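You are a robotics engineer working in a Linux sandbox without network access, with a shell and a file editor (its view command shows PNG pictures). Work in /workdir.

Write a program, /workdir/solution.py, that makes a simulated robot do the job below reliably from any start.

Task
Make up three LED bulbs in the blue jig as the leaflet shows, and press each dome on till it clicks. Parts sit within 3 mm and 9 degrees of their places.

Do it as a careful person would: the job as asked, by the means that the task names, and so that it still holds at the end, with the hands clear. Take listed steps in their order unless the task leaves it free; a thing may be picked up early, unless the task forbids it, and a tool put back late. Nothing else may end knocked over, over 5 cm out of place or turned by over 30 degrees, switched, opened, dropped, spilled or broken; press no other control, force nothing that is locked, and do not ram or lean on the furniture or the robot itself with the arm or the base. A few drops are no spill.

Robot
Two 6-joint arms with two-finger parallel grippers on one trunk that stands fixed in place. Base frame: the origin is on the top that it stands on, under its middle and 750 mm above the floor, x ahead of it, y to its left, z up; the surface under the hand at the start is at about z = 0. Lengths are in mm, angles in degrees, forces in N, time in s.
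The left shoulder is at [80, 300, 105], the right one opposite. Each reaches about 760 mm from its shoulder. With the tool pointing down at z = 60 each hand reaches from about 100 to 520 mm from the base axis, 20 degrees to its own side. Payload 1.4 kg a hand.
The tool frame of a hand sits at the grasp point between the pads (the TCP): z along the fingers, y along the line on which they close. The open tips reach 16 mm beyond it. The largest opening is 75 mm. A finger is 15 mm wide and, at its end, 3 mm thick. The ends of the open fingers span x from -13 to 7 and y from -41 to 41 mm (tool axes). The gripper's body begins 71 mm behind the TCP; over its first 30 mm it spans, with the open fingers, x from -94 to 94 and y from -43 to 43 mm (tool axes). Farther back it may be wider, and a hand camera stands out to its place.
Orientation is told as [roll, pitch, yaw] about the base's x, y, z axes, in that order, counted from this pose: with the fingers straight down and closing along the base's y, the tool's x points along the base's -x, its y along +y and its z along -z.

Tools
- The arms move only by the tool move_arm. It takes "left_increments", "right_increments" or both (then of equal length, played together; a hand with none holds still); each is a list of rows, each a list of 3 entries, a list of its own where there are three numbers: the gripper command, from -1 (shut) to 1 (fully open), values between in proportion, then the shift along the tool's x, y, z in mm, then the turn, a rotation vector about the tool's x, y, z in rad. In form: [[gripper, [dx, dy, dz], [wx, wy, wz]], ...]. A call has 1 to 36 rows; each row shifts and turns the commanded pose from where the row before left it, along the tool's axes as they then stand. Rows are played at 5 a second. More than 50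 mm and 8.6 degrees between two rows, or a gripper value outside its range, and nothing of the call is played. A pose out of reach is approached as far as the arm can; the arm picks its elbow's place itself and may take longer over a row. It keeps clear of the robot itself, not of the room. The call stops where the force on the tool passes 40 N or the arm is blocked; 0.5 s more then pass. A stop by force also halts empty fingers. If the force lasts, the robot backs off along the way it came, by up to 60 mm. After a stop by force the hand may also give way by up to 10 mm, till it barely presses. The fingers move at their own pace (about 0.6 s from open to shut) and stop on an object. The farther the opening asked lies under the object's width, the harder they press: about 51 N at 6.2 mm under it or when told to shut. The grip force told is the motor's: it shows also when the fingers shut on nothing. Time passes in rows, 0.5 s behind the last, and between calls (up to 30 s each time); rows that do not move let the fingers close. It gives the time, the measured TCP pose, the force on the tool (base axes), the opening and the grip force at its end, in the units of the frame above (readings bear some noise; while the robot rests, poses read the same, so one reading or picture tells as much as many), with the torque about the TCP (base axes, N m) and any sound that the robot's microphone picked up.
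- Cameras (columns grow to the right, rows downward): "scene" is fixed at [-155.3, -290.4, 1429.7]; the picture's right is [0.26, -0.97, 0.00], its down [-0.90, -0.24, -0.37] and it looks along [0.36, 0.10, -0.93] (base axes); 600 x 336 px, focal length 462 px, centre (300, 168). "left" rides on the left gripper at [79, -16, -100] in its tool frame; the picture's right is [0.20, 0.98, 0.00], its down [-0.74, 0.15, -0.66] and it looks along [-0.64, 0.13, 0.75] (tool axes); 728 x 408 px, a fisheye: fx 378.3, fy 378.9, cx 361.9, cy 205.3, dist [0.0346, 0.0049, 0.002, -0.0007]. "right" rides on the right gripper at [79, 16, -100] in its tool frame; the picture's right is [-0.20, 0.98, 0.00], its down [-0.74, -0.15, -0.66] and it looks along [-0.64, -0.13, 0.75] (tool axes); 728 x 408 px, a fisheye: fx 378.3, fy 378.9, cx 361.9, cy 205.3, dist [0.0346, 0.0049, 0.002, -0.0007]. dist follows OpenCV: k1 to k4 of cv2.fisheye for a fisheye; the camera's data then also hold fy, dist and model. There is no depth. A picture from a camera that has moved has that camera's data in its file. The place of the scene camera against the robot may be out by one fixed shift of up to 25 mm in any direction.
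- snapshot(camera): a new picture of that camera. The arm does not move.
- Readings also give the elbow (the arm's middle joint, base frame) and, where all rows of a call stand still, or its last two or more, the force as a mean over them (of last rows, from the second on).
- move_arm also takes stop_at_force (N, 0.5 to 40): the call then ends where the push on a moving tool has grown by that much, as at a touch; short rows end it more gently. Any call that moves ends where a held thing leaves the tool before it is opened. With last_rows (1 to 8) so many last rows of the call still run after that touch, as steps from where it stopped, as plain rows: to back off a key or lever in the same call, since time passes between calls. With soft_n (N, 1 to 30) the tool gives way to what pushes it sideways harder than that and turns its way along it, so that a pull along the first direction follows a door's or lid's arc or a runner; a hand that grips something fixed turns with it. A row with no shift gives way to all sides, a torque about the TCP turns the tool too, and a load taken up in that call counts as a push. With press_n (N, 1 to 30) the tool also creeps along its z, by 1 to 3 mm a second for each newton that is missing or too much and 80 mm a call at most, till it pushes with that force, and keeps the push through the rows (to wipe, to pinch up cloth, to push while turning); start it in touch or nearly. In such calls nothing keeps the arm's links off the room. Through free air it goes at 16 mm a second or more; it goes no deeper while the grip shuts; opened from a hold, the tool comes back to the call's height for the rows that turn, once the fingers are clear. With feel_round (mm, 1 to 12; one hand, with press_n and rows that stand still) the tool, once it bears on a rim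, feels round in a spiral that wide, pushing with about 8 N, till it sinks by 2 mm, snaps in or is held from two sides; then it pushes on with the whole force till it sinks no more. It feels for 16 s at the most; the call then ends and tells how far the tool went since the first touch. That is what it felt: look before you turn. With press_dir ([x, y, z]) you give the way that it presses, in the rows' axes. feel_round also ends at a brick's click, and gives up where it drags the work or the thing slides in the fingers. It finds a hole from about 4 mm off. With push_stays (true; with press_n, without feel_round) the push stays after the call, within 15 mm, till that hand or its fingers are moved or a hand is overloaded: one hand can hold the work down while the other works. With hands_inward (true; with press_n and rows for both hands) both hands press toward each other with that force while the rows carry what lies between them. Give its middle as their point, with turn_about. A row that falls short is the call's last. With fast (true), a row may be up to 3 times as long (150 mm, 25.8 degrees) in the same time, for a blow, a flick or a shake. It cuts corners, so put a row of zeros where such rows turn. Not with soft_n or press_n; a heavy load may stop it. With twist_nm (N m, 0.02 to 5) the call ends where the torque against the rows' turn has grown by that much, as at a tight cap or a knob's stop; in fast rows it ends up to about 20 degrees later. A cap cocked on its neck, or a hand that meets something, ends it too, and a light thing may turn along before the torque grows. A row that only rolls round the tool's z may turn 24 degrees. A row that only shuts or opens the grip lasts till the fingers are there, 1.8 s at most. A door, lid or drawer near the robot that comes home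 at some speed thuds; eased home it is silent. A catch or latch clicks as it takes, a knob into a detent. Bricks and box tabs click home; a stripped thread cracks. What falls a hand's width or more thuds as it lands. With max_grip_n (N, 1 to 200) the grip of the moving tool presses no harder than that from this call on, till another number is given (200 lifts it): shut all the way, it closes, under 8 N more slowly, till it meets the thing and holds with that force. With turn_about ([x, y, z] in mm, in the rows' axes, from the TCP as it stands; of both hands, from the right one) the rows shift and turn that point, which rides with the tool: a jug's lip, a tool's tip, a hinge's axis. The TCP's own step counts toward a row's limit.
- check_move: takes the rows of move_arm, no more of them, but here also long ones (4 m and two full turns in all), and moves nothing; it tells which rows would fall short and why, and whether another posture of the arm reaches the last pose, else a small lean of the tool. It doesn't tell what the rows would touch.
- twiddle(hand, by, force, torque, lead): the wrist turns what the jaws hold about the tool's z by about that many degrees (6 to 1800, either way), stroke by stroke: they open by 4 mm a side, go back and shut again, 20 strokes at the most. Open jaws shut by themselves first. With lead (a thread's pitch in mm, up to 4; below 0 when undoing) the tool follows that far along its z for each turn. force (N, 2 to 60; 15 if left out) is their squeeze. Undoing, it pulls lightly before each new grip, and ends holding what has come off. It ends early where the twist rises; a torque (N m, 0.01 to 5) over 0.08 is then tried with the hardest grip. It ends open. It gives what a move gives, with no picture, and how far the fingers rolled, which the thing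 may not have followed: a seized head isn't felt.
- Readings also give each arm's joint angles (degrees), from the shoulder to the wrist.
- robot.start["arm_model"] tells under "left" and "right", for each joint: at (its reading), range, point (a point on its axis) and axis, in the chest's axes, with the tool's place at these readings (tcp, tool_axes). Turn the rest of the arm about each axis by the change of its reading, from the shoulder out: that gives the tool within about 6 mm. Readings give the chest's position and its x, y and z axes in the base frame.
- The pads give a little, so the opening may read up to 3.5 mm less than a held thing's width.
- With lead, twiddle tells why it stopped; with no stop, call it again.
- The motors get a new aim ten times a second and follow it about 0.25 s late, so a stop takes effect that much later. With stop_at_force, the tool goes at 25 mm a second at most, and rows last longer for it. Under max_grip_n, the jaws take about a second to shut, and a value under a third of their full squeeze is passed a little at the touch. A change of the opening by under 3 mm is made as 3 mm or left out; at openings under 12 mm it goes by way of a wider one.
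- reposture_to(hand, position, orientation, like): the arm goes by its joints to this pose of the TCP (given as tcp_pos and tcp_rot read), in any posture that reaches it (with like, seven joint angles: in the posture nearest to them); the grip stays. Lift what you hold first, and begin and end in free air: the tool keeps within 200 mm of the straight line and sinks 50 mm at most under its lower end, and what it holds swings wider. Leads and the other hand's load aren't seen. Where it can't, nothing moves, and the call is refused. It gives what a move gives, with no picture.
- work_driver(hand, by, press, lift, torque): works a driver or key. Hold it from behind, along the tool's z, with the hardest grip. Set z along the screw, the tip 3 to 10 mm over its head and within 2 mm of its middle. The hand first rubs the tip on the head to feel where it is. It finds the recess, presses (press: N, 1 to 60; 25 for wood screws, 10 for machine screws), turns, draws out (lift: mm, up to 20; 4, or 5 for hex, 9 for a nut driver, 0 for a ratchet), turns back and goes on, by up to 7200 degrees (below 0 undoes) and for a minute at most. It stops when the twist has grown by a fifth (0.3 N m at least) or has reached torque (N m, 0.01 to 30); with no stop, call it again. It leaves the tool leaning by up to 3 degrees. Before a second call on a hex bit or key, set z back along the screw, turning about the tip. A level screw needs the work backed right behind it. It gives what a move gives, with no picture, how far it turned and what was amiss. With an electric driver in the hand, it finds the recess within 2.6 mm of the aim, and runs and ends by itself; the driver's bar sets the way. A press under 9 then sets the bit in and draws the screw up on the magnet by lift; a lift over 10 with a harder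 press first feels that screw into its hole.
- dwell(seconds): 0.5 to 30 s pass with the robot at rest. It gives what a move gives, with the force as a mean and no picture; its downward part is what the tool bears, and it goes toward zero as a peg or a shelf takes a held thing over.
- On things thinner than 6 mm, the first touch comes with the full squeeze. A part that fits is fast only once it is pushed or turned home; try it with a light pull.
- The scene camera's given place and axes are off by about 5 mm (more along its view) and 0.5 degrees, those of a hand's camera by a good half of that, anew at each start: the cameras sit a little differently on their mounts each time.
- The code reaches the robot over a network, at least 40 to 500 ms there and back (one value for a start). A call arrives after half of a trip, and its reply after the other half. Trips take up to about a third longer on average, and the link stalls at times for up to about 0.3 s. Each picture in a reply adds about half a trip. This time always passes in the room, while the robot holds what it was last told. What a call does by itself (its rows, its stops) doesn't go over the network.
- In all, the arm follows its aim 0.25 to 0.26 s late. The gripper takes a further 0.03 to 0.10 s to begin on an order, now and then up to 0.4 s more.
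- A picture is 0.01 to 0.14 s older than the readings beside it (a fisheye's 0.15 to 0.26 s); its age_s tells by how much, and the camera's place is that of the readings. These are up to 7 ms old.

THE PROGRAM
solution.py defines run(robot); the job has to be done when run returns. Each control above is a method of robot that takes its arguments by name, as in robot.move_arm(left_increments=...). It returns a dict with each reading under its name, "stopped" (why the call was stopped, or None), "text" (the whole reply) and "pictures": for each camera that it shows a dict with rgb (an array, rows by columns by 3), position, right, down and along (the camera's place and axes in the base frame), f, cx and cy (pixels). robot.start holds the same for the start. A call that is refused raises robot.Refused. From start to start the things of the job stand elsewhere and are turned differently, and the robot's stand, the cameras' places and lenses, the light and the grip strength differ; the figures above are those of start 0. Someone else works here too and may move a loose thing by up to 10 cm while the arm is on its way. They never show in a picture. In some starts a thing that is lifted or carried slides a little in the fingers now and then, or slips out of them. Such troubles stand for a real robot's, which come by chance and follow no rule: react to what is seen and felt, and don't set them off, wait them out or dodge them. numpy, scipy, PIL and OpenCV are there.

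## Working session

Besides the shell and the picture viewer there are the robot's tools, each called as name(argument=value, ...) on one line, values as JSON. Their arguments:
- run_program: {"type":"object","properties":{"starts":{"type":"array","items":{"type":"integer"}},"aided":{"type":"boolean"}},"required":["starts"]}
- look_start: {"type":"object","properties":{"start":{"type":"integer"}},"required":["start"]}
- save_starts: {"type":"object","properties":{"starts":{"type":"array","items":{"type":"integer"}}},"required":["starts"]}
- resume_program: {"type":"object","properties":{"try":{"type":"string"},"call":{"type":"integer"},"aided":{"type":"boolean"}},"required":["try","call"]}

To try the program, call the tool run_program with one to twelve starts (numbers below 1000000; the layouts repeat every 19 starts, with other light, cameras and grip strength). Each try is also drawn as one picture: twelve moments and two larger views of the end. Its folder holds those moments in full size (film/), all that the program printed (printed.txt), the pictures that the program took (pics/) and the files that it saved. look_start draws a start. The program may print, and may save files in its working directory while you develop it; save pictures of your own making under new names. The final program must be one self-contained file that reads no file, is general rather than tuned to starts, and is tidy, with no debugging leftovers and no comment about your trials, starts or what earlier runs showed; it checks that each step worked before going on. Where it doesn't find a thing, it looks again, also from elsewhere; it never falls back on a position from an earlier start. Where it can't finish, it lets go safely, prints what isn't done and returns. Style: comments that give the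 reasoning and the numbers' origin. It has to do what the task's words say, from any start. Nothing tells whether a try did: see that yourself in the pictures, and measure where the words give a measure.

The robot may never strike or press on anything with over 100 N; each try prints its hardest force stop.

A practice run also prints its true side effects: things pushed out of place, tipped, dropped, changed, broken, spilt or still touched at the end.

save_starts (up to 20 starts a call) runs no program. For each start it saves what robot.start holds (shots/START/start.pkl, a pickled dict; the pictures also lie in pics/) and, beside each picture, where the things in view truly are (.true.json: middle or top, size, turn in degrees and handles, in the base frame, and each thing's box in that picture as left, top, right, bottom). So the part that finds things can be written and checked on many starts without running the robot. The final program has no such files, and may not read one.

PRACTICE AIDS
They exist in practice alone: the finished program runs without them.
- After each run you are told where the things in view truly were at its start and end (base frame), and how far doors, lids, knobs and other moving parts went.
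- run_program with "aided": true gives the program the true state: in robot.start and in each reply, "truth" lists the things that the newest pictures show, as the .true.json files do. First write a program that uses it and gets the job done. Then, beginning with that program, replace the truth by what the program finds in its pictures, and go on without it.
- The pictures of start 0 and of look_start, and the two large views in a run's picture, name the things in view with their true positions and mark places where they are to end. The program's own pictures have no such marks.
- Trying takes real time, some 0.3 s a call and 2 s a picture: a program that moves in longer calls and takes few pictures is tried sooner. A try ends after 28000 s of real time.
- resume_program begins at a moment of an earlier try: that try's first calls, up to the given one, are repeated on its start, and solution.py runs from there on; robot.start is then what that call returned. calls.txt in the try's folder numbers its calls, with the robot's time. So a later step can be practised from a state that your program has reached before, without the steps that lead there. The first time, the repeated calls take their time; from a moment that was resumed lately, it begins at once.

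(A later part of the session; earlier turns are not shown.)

View /tmp/jall.png

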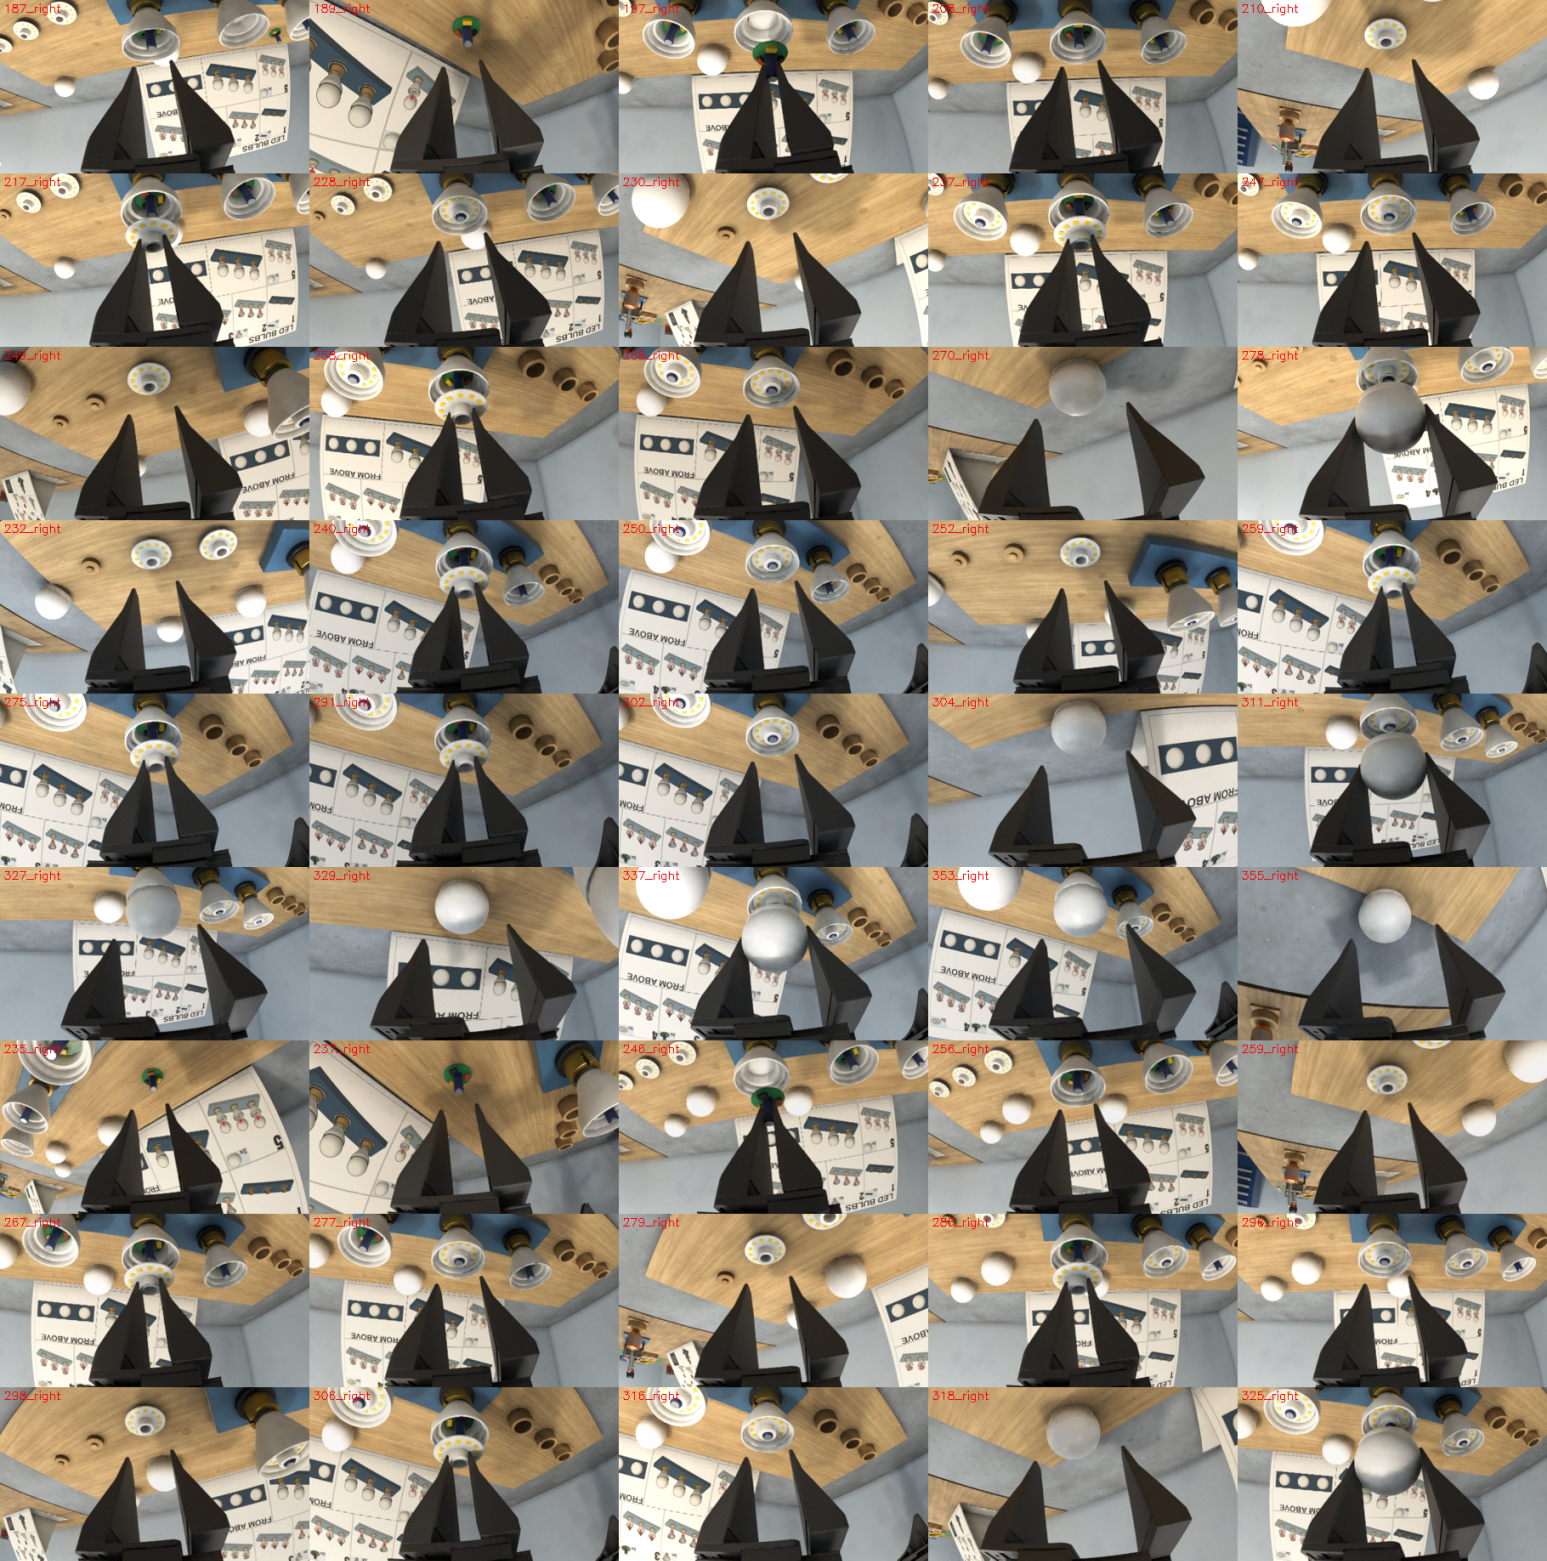

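run_program(starts=[108,109,110,111,112,113,114,115])

```text
start 108: the program ran to its end; ended at 939 s after 402 calls; force stops 0; side effects: none; picture: runs/046_start108/film.png
truly, at the start (base frame, mm): bulb housing middle [392.0, 87.0, 45.0], turned 99.0 degrees; green driver board middle [444.0, -162.0, 26.0], turned -61.0 degrees; yellow-dotted lamp plate middle [304.0, -400.0, 26.0], turned -90.0 degrees; bulb housing middle [478.0, 119.0, 45.0], turned 169.0 degrees; yellow-dotted lamp plate middle [304.0, -475.0, 26.0], turned -90.0 degrees; bulb housing middle [278.0, 133.0, 45.0], turned 75.0 degrees; green driver board middle [461.0, 203.0, 26.0], turned -145.0 degrees; yellow-dotted lamp plate middle [304.0, -550.0, 26.0], turned -90.0 degrees; opal dome middle [409.0, -251.0, 35.0], turned -52.0 degrees; opal dome middle [350.0, -627.0, 35.0], turned 175.0 degrees; opal dome middle [489.0, -531.0, 35.0], turned 111.0 degrees; bulb job board middle [359.0, -190.0, 19.0], turned -90.0 degrees; blue bulb jig middle [314.0, -190.0, 35.0], turned -90.0 degrees; bulb leaflet middle [628.0, -158.0, 133.0], turned -90.0 degrees
truly, at the end (base frame, mm): bulb housing middle [314.0, -190.0, 73.0], turned 93.0 degrees; green driver board middle [314.0, -190.0, 94.0], turned -115.0 degrees; bulb housing middle [314.0, -285.0, 73.0], turned -91.0 degrees; green driver board middle [314.0, -285.0, 94.0], turned 137.0 degrees; bulb housing middle [314.0, -95.0, 73.0], turned 93.0 degrees; green driver board middle [314.0, -95.0, 94.0], turned 169.0 degrees; opal dome middle [314.0, -95.0, 123.0], turned 39.0 degrees; opal dome middle [314.0, -285.0, 123.0], turned -141.0 degrees; opal dome middle [314.0, -190.0, 123.0], turned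 156.0 degrees; blue bulb jig middle [314.0, -190.0, 35.0], turned -90.0 degrees; bulb job board middle [359.0, -190.0, 19.0], turned -90.0 degrees; bulb leaflet middle [628.0, -158.0, 133.0], turned -90.0 degrees
truly, parts that move: mailer front wall turns from 90 (shut) to 0 (open) degrees: 0 at the start, 0 to 0 on the way, 0 at the end
Setback: the housing is not where it was
Setback: left hand out of reach, approached as far as the arm can
Setback: stopped in row 3 (left hand): the arm was blocked (hand on the robot's body); the commanded pose is now the measured one
Setback: no free way
Setback: no free way

start 109: the program ran to its end; ended at 745 s after 331 calls; force stops 0; side effects: none; picture: runs/046_start109/film.png
truly, at the start (base frame, mm): bulb housing middle [227.0, -56.0, 45.0], turned 101.0 degrees; green driver board middle [411.0, -113.0, 26.0], turned -45.0 degrees; yellow-dotted lamp plate middle [304.0, -400.0, 26.0], turned -90.0 degrees; bulb housing middle [212.0, 187.0, 45.0], turned -178.0 degrees; yellow-dotted lamp plate middle [304.0, -475.0, 26.0], turned -90.0 degrees; bulb housing middle [293.0, 133.0, 45.0], turned -43.0 degrees; green driver board middle [434.0, 180.0, 26.0], turned 157.0 degrees; yellow-dotted lamp plate middle [304.0, -550.0, 26.0], turned -90.0 degrees; opal dome middle [433.0, -316.0, 35.0], turned -175.0 degrees; opal dome middle [208.0, -487.0, 35.0], turned -22.0 degrees; opal dome middle [450.0, -517.0, 35.0], turned -64.0 degrees; bulb job board middle [359.0, -190.0, 19.0], turned -90.0 degrees; blue bulb jig middle [314.0, -190.0, 35.0], turned -90.0 degrees; bulb leaflet middle [621.0, -190.0, 133.0], turned -90.0 degrees
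truly, at the end (base frame, mm): bulb housing middle [314.0, -95.0, 73.0], turned 90.0 degrees; green driver board middle [314.0, -190.0, 94.0], turned 30.0 degrees; yellow-dotted lamp plate middle [314.0, -95.0, 99.0], turned -25.0 degrees; bulb housing middle [314.0, -285.0, 73.0], turned 90.0 degrees; green driver board middle [314.0, -285.0, 94.0], turned -123.0 degrees; yellow-dotted lamp plate middle [315.0, -190.0, 99.0], turned -30.0 degrees; bulb housing middle [314.0, -190.0, 73.0], turned -88.0 degrees; green driver board middle [314.0, -95.0, 94.0], turned 103.0 degrees; yellow-dotted lamp plate middle [314.0, -286.0, 99.0], turned -39.0 degrees; opal dome middle [314.0, -190.0, 123.0], turned -173.0 degrees; opal dome middle [314.0, -95.0, 123.0], turned 83.0 degrees; opal dome middle [314.0, -285.0, 123.0], turned -33.0 degrees; blue bulb jig middle [314.0, -190.0, 35.0], turned -90.0 degrees; bulb job board middle [359.0, -190.0, 19.0], turned -90.0 degrees; bulb leaflet middle [621.0, -190.0, 133.0], turned -90.0 degrees

start 110: the program ran to its end; ended at 888 s after 384 calls; force stops 0; side effects: none; picture: runs/046_start110/film.png
truly, at the start (base frame, mm): bulb housing middle [286.0, 382.0, 19.0], turned 169.0 degrees; green driver board middle [472.0, 71.0, 26.0], turned -78.0 degrees; yellow-dotted lamp plate middle [304.0, -300.0, 26.0], turned -90.0 degrees; bulb housing middle [325.0, 251.0, 45.0], turned 159.0 degrees; green driver board middle [264.0, 186.0, 26.0], turned -175.0 degrees; yellow-dotted lamp plate middle [304.0, -375.0, 26.0], turned -90.0 degrees; bulb housing middle [408.0, 340.0, 45.0], turned -98.0 degrees; green driver board middle [489.0, 186.0, 26.0], turned -94.0 degrees; yellow-dotted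 lamp plate middle [304.0, -450.0, 26.0], turned -90.0 degrees; opal dome middle [457.0, -312.0, 35.0], turned 38.0 degrees; opal dome middle [235.0, -331.0, 35.0], turned -105.0 degrees; opal dome middle [482.0, -421.0, 35.0], turned 161.0 degrees; bulb job board middle [359.0, -90.0, 19.0], turned -90.0 degrees; blue bulb jig middle [314.0, -90.0, 35.0], turned -90.0 degrees; bulb leaflet middle [628.0, -49.0, 133.0], turned -92.0 degrees
truly, at the end (base frame, mm): bulb housing middle [314.0, -90.0, 73.0], turned -88.0 degrees; green driver board middle [314.0, -185.0, 94.0], turned -111.0 degrees; yellow-dotted lamp plate middle [314.0, -90.0, 99.0], turned -45.0 degrees; bulb housing middle [314.0, 5.0, 73.0], turned 93.0 degrees; green driver board middle [314.0, 6.0, 94.0], turned 113.0 degrees; yellow-dotted lamp plate middle [314.0, -185.0, 99.0], turned -42.0 degrees; bulb housing middle [314.0, -185.0, 73.0], turned 88.0 degrees; green driver board middle [314.0, -90.0, 94.0], turned -140.0 degrees; yellow-dotted lamp plate middle [314.0, 6.0, 99.0], turned -18.0 degrees; opal dome middle [314.0, -90.0, 123.0], turned 82.0 degrees; opal dome middle [314.0, -185.0, 123.0], turned -31.0 degrees; opal dome middle [314.0, 5.0, 123.0], turned -140.0 degrees; blue bulb jig middle [314.0, -90.0, 35.0], turned -90.0 degrees; bulb job board middle [359.0, -90.0, 19.0], turned -90.0 degrees
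Setback: the housing is not where it was

start 111: the program ran to its end; ended at 886 s after 375 calls; force stops 0; side effects: none; picture: runs/046_start111/film.png
truly, at the start (base frame, mm): bulb housing middle [215.0, 110.0, 45.0], turned 116.0 degrees; green driver board middle [454.0, -183.0, 26.0], turned -174.0 degrees; yellow-dotted lamp plate middle [304.0, -400.0, 26.0], turned -90.0 degrees; bulb housing middle [226.0, 283.0, 20.0], turned -166.0 degrees; green driver board middle [374.0, 218.0, 26.0], turned 180.0 degrees; yellow-dotted lamp plate middle [304.0, -475.0, 26.0], turned -90.0 degrees; bulb housing middle [210.0, -7.0, 45.0], turned -40.0 degrees; green driver board middle [485.0, 139.0, 26.0], turned 163.0 degrees; yellow-dotted lamp plate middle [304.0, -550.0, 26.0], turned -90.0 degrees; opal dome middle [456.0, -312.0, 35.0], turned -169.0 degrees; opal dome middle [212.0, -306.0, 35.0], turned 75.0 degrees; opal dome middle [211.0, -439.0, 35.0], turned 167.0 degrees; bulb job board middle [359.0, -190.0, 19.0], turned -90.0 degrees; blue bulb jig middle [314.0, -190.0, 35.0], turned -90.0 degrees; bulb leaflet middle [626.0, -234.0, 133.0], turned -89.0 degrees
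truly, at the end (base frame, mm): bulb housing middle [314.0, -95.0, 73.0], turned 91.0 degrees; green driver board middle [315.0, -285.0, 94.0], turned 139.0 degrees; bulb housing middle [314.0, -190.0, 73.0], turned -89.0 degrees; green driver board middle [314.0, -95.0, 94.0], turned 135.0 degrees; bulb housing middle [314.0, -285.0, 73.0], turned -91.0 degrees; green driver board middle [314.0, -190.0, 94.0], turned 85.0 degrees; opal dome middle [314.0, -190.0, 123.0], turned 175.0 degrees; opal dome middle [314.0, -95.0, 123.0], turned 17.0 degrees; opal dome middle [314.0, -285.0, 123.0], turned -119.0 degrees; blue bulb jig middle [314.0, -190.0, 35.0], turned -90.0 degrees; bulb job board middle [359.0, -190.0, 19.0], turned -90.0 degrees; bulb leaflet middle [626.0, -234.0, 133.0], turned -89.0 degrees
Setback: the housing is not where it was
Setback: the housing is not where it was

start 112: the program ran to its end; ended at 688 s after 295 calls; force stops 0; side effects: none; picture: runs/046_start112/film.png
truly, at the start (base frame, mm): bulb housing middle [164.0, 63.0, 45.0], turned -64.0 degrees; green driver board middle [389.0, 191.0, 26.0], turned -45.0 degrees; yellow-dotted lamp plate middle [254.0, -200.0, 26.0], turned -90.0 degrees; bulb housing middle [177.0, 224.0, 45.0], turned 178.0 degrees; green driver board middle [346.0, 248.0, 26.0], turned -29.0 degrees; yellow-dotted lamp plate middle [254.0, -275.0, 26.0], turned -90.0 degrees; bulb housing middle [333.0, 465.0, 33.0], turned 167.0 degrees; green driver board middle [252.0, 448.0, 26.0], turned 16.0 degrees; yellow-dotted lamp plate middle [254.0, -350.0, 26.0], turned -90.0 degrees; opal dome middle [371.0, -57.0, 35.0], turned -172.0 degrees; opal dome middle [282.0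, -423.0, 35.0], turned -102.0 degrees; bulb job board middle [309.0, 10.0, 19.0], turned -90.0 degrees; bulb leaflet middle [582.0, 22.0, 133.0], turned -91.0 degrees; blue bulb jig middle [264.0, 10.0, 35.0], turned -90.0 degrees
truly, at the end (base frame, mm): bulb housing middle [264.0, -85.0, 73.0], turned -87.0 degrees; bulb housing middle [264.0, 10.0, 73.0], turned 88.0 degrees; bulb housing middle [264.0, 105.0, 73.0], turned 92.0 degrees; opal dome middle [264.0, 105.0, 123.0], turned -143.0 degrees; opal dome middle [264.0, 10.0, 123.0], turned -12.0 degrees; opal dome middle [264.0, -85.0, 123.0], turned 10.0 degrees; blue bulb jig middle [264.0, 10.0, 35.0], turned -90.0 degrees; bulb job board middle [309.0, 10.0, 19.0], turned -90.0 degrees; bulb leaflet middle [582.0, 22.0, 133.0], turned -91.0 degrees; new armature middle [169.0, -710.0, 78.0], turned -90.0 degrees

start 113: the program ran to its end; ended at 1022 s after 452 calls; force stops 0; side effects: none; picture: runs/046_start113/film.png
truly, at the start (base frame, mm): bulb housing middle [454.0, 147.0, 45.0], turned 149.0 degrees; green driver board middle [392.0, -153.0, 26.0], turned -180.0 degrees; yellow-dotted lamp plate middle [304.0, -350.0, 26.0], turned -90.0 degrees; bulb housing middle [229.0, -113.0, 45.0], turned -83.0 degrees; green driver board middle [231.0, -45.0, 26.0], turned 109.0 degrees; yellow-dotted lamp plate middle [304.0, -425.0, 26.0], turned -90.0 degrees; bulb housing middle [241.0, 214.0, 45.0], turned 170.0 degrees; green driver board middle [303.0, 314.0, 19.0], turned 12.0 degrees; yellow-dotted lamp plate middle [304.0, -500.0, 26.0], turned -90.0 degrees; opal dome middle [469.0, -208.0, 35.0], turned 43.0 degrees; opal dome middle [369.0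, -599.0, 29.0], turned -159.0 degrees; opal dome middle [465.0, -516.0, 35.0], turned 136.0 degrees; blue bulb jig middle [314.0, -140.0, 35.0], turned -90.0 degrees; bulb job board middle [359.0, -140.0, 19.0], turned -90.0 degrees; new armature middle [219.0, -860.0, 78.0], turned -90.0 degrees; wooden armature block middle [219.0, -860.0, 12.0], turned -90.0 degrees
truly, at the end (base frame, mm): bulb housing middle [314.0, -140.0, 73.0], turned 89.0 degrees; bulb housing middle [314.0, -235.0, 73.0], turned -89.0 degrees; bulb housing middle [314.0, -45.0, 73.0], turned 93.0 degrees; opal dome middle [314.0, -235.0, 123.0], turned 0.0 degrees; opal dome middle [314.0, -45.0, 123.0], turned -40.0 degrees; opal dome middle [314.0, -140.0, 123.0], turned -162.0 degrees; blue bulb jig middle [314.0, -140.0, 35.0], turned -90.0 degrees; bulb job board middle [359.0, -140.0, 19.0], turned -90.0 degrees; bulb leaflet middle [630.0, -133.0, 133.0], turned -91.0 degrees

start 114: the program ran to its end; ended at 963 s after 362 calls; force stops 0; side effects: none; picture: runs/046_start114/film.png
truly, at the start (base frame, mm): bulb housing middle [219.0, 10.0, 45.0], turned -36.0 degrees; green driver board middle [485.0, 31.0, 26.0], turned -47.0 degrees; yellow-dotted lamp plate middle [304.0, -400.0, 26.0], turned -90.0 degrees; bulb housing middle [484.0, 147.0, 45.0], turned 123.0 degrees; green driver board middle [244.0, -104.0, 26.0], turned -107.0 degrees; yellow-dotted lamp plate middle [304.0, -475.0, 26.0], turned -90.0 degrees; bulb housing middle [405.0, 246.0, 45.0], turned 159.0 degrees; green driver board middle [229.0, 237.0, 26.0], turned 66.0 degrees; yellow-dotted lamp plate middle [304.0, -550.0, 26.0], turned -90.0 degrees; opal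 dome middle [430.0, -220.0, 35.0], turned -148.0 degrees; opal dome middle [436.0, -542.0, 35.0], turned 166.0 degrees; opal dome middle [366.0, -629.0, 35.0], turned 64.0 degrees; bulb job board middle [359.0, -190.0, 19.0], turned -90.0 degrees; blue bulb jig middle [314.0, -190.0, 35.0], turned -90.0 degrees; bulb leaflet middle [626.0, -209.0, 133.0], turned -90.0 degrees
truly, at the end (base frame, mm): bulb housing middle [314.0, -285.0, 73.0], turned 93.0 degrees; green driver board middle [315.0, -285.0, 94.0], turned -107.0 degrees; yellow-dotted lamp plate middle [315.0, -285.0, 99.0], turned -34.0 degrees; bulb housing middle [314.0, -190.0, 73.0], turned 93.0 degrees; green driver board middle [314.0, -190.0, 94.0], turned -77.0 degrees; yellow-dotted lamp plate middle [314.0, -191.0, 99.0], turned -15.0 degrees; bulb housing middle [314.0, -95.0, 73.0], turned 90.0 degrees; green driver board middle [314.0, -95.0, 94.0], turned 77.0 degrees; yellow-dotted lamp plate middle [315.0, -95.0, 99.0], turned -3.0 degrees; opal dome middle [314.0, -285.0, 123.0], turned -61.0 degrees; opal dome middle [314.0, -190.0, 123.0], turned -122.0 degrees; opal dome middle [314.0, -95.0, 123.0], turned 167.0 degrees; blue bulb jig middle [314.0, -190.0, 35.0], turned -90.0 degrees; bulb job board middle [359.0, -190.0, 19.0], turned -90.0 degrees; bulb leaflet middle [626.0, -209.0, 133.0], turned -90.0 degrees
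Setback: the housing is not where it was

start 115: the program ran to its end; ended at 859 s after 362 calls; force stops 0; side effects: none; picture: runs/046_start115/film.png
truly, at the start (base frame, mm): bulb housing middle [234.0, 149.0, 45.0], turned 82.0 degrees; green driver board middle [341.0, -63.0, 26.0], turned 9.0 degrees; yellow-dotted lamp plate middle [254.0, -300.0, 26.0], turned -90.0 degrees; bulb housing middle [339.0, 406.0, 20.0], turned -168.0 degrees; green driver board middle [359.0, 230.0, 26.0], turned 106.0 degrees; yellow-dotted lamp plate middle [254.0, -375.0, 26.0], turned -90.0 degrees; bulb housing middle [456.0, 193.0, 45.0], turned -64.0 degrees; green driver board middle [156.0, 270.0, 26.0], turned -175.0 degrees; yellow-dotted lamp plate middle [254.0, -450.0, 26.0], turned -90.0 degrees; opal dome middle [426.0, -179.0, 35.0], turned -16.0 degrees; opal dome middle [338.0, -335.0, 35.0], turned 50.0 degrees; opal dome middle [336.0, -524.0, 35.0], turned 40.0 degrees; bulb job board middle [309.0, -90.0, 19.0], turned -90.0 degrees; blue bulb jig middle [264.0, -90.0, 35.0], turned -90.0 degrees; bulb leaflet middle [577.0, -101.0, 133.0], turned -91.0 degrees
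truly, at the end (base frame, mm): bulb housing middle [264.0, -90.0, 73.0], turned 88.0 degrees; green driver board middle [264.0, 6.0, 94.0], turned 70.0 degrees; bulb housing middle [264.0, -185.0, 73.0], turned -93.0 degrees; green driver board middle [264.0, -90.0, 94.0], turned 60.0 degrees; bulb housing middle [264.0, 5.0, 73.0], turned -92.0 degrees; green driver board middle [264.0, -185.0, 94.0], turned -164.0 degrees; yellow-dotted lamp plate middle [264.0, -90.0, 99.0], turned -26.0 degrees; opal dome middle [264.0, 5.0, 123.0], turned 0.0 degrees; opal dome middle [264.0, -90.0, 123.0], turned 110.0 degrees; opal dome middle [264.0, -185.0, 123.0], turned 116.0 degrees; blue bulb jig middle [264.0, -90.0, 35.0], turned -90.0 degrees; bulb job board middle [309.0, -90.0, 19.0], turned -90.0 degrees; bulb leaflet middle [577.0, -101.0, 133.0], turned -91.0 degrees
```

```bash
cd /workdir && md5sum solution.py && cat runs/046_start108/printed.txt && sed -n 60,200p runs/046_start108/calls.txt | tr '\n' ';' && ls runs/046_start108/pics | grep png | tr '\n' ' '
```

```text
b46995ae89cccfc55bc7916714f82bdd  solution.py
Setback: the housing is not where it was
Setback: left hand out of reach, approached as far as the arm can
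Setback: stopped in row 3 (left hand): the arm was blocked (hand on the robot's body); the commanded pose is now the measured one
Setback: no free way
Setback: no free way
60 138.6 s move_arm;61 138.6 s snapshot;62 141.2 s move_arm;63 143.8 s move_arm;64 146.3 s move_arm;65 148.7 s move_arm;66 150.9 s move_arm;67 151.7 s move_arm;68 152.9 s move_arm;69 156.5 s move_arm;70 156.6 s snapshot;71 161.5 s move_arm;72 165.5 s move_arm;73 165.6 s snapshot;74 169.3 s move_arm;75 171.5 s move_arm;76 172.2 s move_arm;77 174.0 s move_arm;78 176.6 s move_arm;79 180.6 s move_arm;80 180.7 s snapshot;81 183.3 s move_arm;82 185.9 s move_arm;83 188.5 s move_arm;84 190.9 s move_arm;85 193.1 s move_arm;86 193.9 s move_arm;87 195.1 s move_arm;88 198.5 s move_arm;89 198.6 s snapshot;90 204.1 s move_arm;91 207.3 s move_arm;92 207.4 s snapshot;93 209.4 s move_arm;94 209.5 s snapshot;95 213.3 s move_arm;96 213.4 s snapshot;97 219.3 s move_arm;98 219.4 s snapshot;99 228.8 s move_arm;100 228.9 s snapshot;101 232.5 s move_arm;102 232.6 s snapshot;103 252.1 s move_arm;104 252.1 s snapshot;105 255.7 s move_arm;106 257.9 s move_arm;107 259.9 s move_arm;108 260.7 s move_arm;109 262.5 s move_arm;110 265.1 s move_arm;111 267.9 s move_arm;112 268.0 s snapshot;113 270.5 s move_arm;114 272.9 s move_arm;115 273.9 s move_arm;116 275.1 s move_arm;117 278.2 s move_arm;118 278.3 s snapshot;119 281.2 s move_arm;120 281.2 s snapshot;121 284.9 s move_arm;122 288.3 s move_arm;123 288.4 s snapshot;124 296.8 s move_arm;125 296.9 s snapshot;126 300.5 s move_arm;127 302.6 s move_arm;128 304.6 s move_arm;129 305.4 s move_arm;130 307.0 s move_arm;131 309.6 s move_arm;132 314.9 s move_arm;133 314.9 s snapshot;134 317.6 s move_arm;135 320.0 s move_arm;136 320.8 s move_arm;137 322.0 s move_arm;138 325.4 s move_arm;139 325.4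 s snapshot;140 329.1 s move_arm;141 329.1 s snapshot;142 332.8 s move_arm;143 332.9 s snapshot;144 335.5 s move_arm;145 335.6 s snapshot;146 339.2 s move_arm;147 341.4 s move_arm;148 342.1 s move_arm;149 343.9 s move_arm;150 346.5 s move_arm;151 350.4 s move_arm;152 350.5 s snapshot;153 353.1 s move_arm;154 355.9 s move_arm;155 358.4 s move_arm;156 361.0 s move_arm;157 363.2 s move_arm;158 364.0 s move_arm;159 365.6 s move_arm;160 369.0 s move_arm;161 369.1 s snapshot;162 371.6 s move_arm;163 374.6 s move_arm;164 374.7 s snapshot;165 378.2 s move_arm;166 380.4 s move_arm;167 381.2 s move_arm;168 383.0 s move_arm;169 385.6 s move_arm;170 389.7 s move_arm;171 389.8 s snapshot;172 392.2 s move_arm;173 394.2 s move_arm;174 396.8 s move_arm;175 399.4 s move_arm;176 402.0 s move_arm;177 404.4 s move_arm;178 406.6 s move_arm;179 407.3 s move_arm;180 408.5 s move_arm;181 411.9 s move_arm;182 412.0 s snapshot;183 416.4 s move_arm;184 419.6 s move_arm;185 419.7 s snapshot;186 423.2 s move_arm;187 425.4 s move_arm;188 427.6 s move_arm;189 428.4 s move_arm;190 430.2 s move_arm;191 432.7 s move_arm;192 436.0 s move_arm;193 436.1 s snapshot;194 438.5 s move_arm;195 440.9 s move_arm;196 443.5 s move_arm;197 446.1 s move_arm;198 448.7 s move_arm;199 450.9 s move_arm;200 451.6 s move_arm;000_left.png 000_right.png 000_scene.png 002_right.png 005_right.png 007_right.png 010_right.png 012_right.png 015_right.png 017_right.png 020_right.png 022_right.png 025_right.png 027_right.png 030_right.png 032_right.png 035_right.png 039_left.png 041_left.png 044_left.png 046_left.png 049_left.png 051_left.png 054_left.png 056_left.png 059_left.png 061_left.png 064_left.png 068_left.png 077_left.png 088_left.png 092_right.png 100_right.png 111_right.png 114_left.png 117_left.png 119_left.png 121_left.png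 124_left.png 126_left.png 129_left.png 138_left.png 144_left.png 146_left.png 150_right.png 152_right.png 161_right.png 168_right.png 170_right.png 172_right.png 175_right.png 182_right.png 192_right.png 195_left.png 203_left.png 215_left.png 219_right.png 227_right.png 238_right.png 242_left.png 249_left.png 257_left.png 265_left.png 267_left.png 270_right.png 273_right.png 282_right.png 290_right.png 292_right.png 294_right.png 296_right.png 303_right.png 314_right.png 316_right.png 324_right.png 333_right.png 335_right.png 343_right.png 352_right.png 354_right.png 362_right.png 371_right.png 374_right.png 381_right.png 397_right.png 399_right.png 407_right.png 424_right.png 426_right.png 433_right.png 449_right.png 
```

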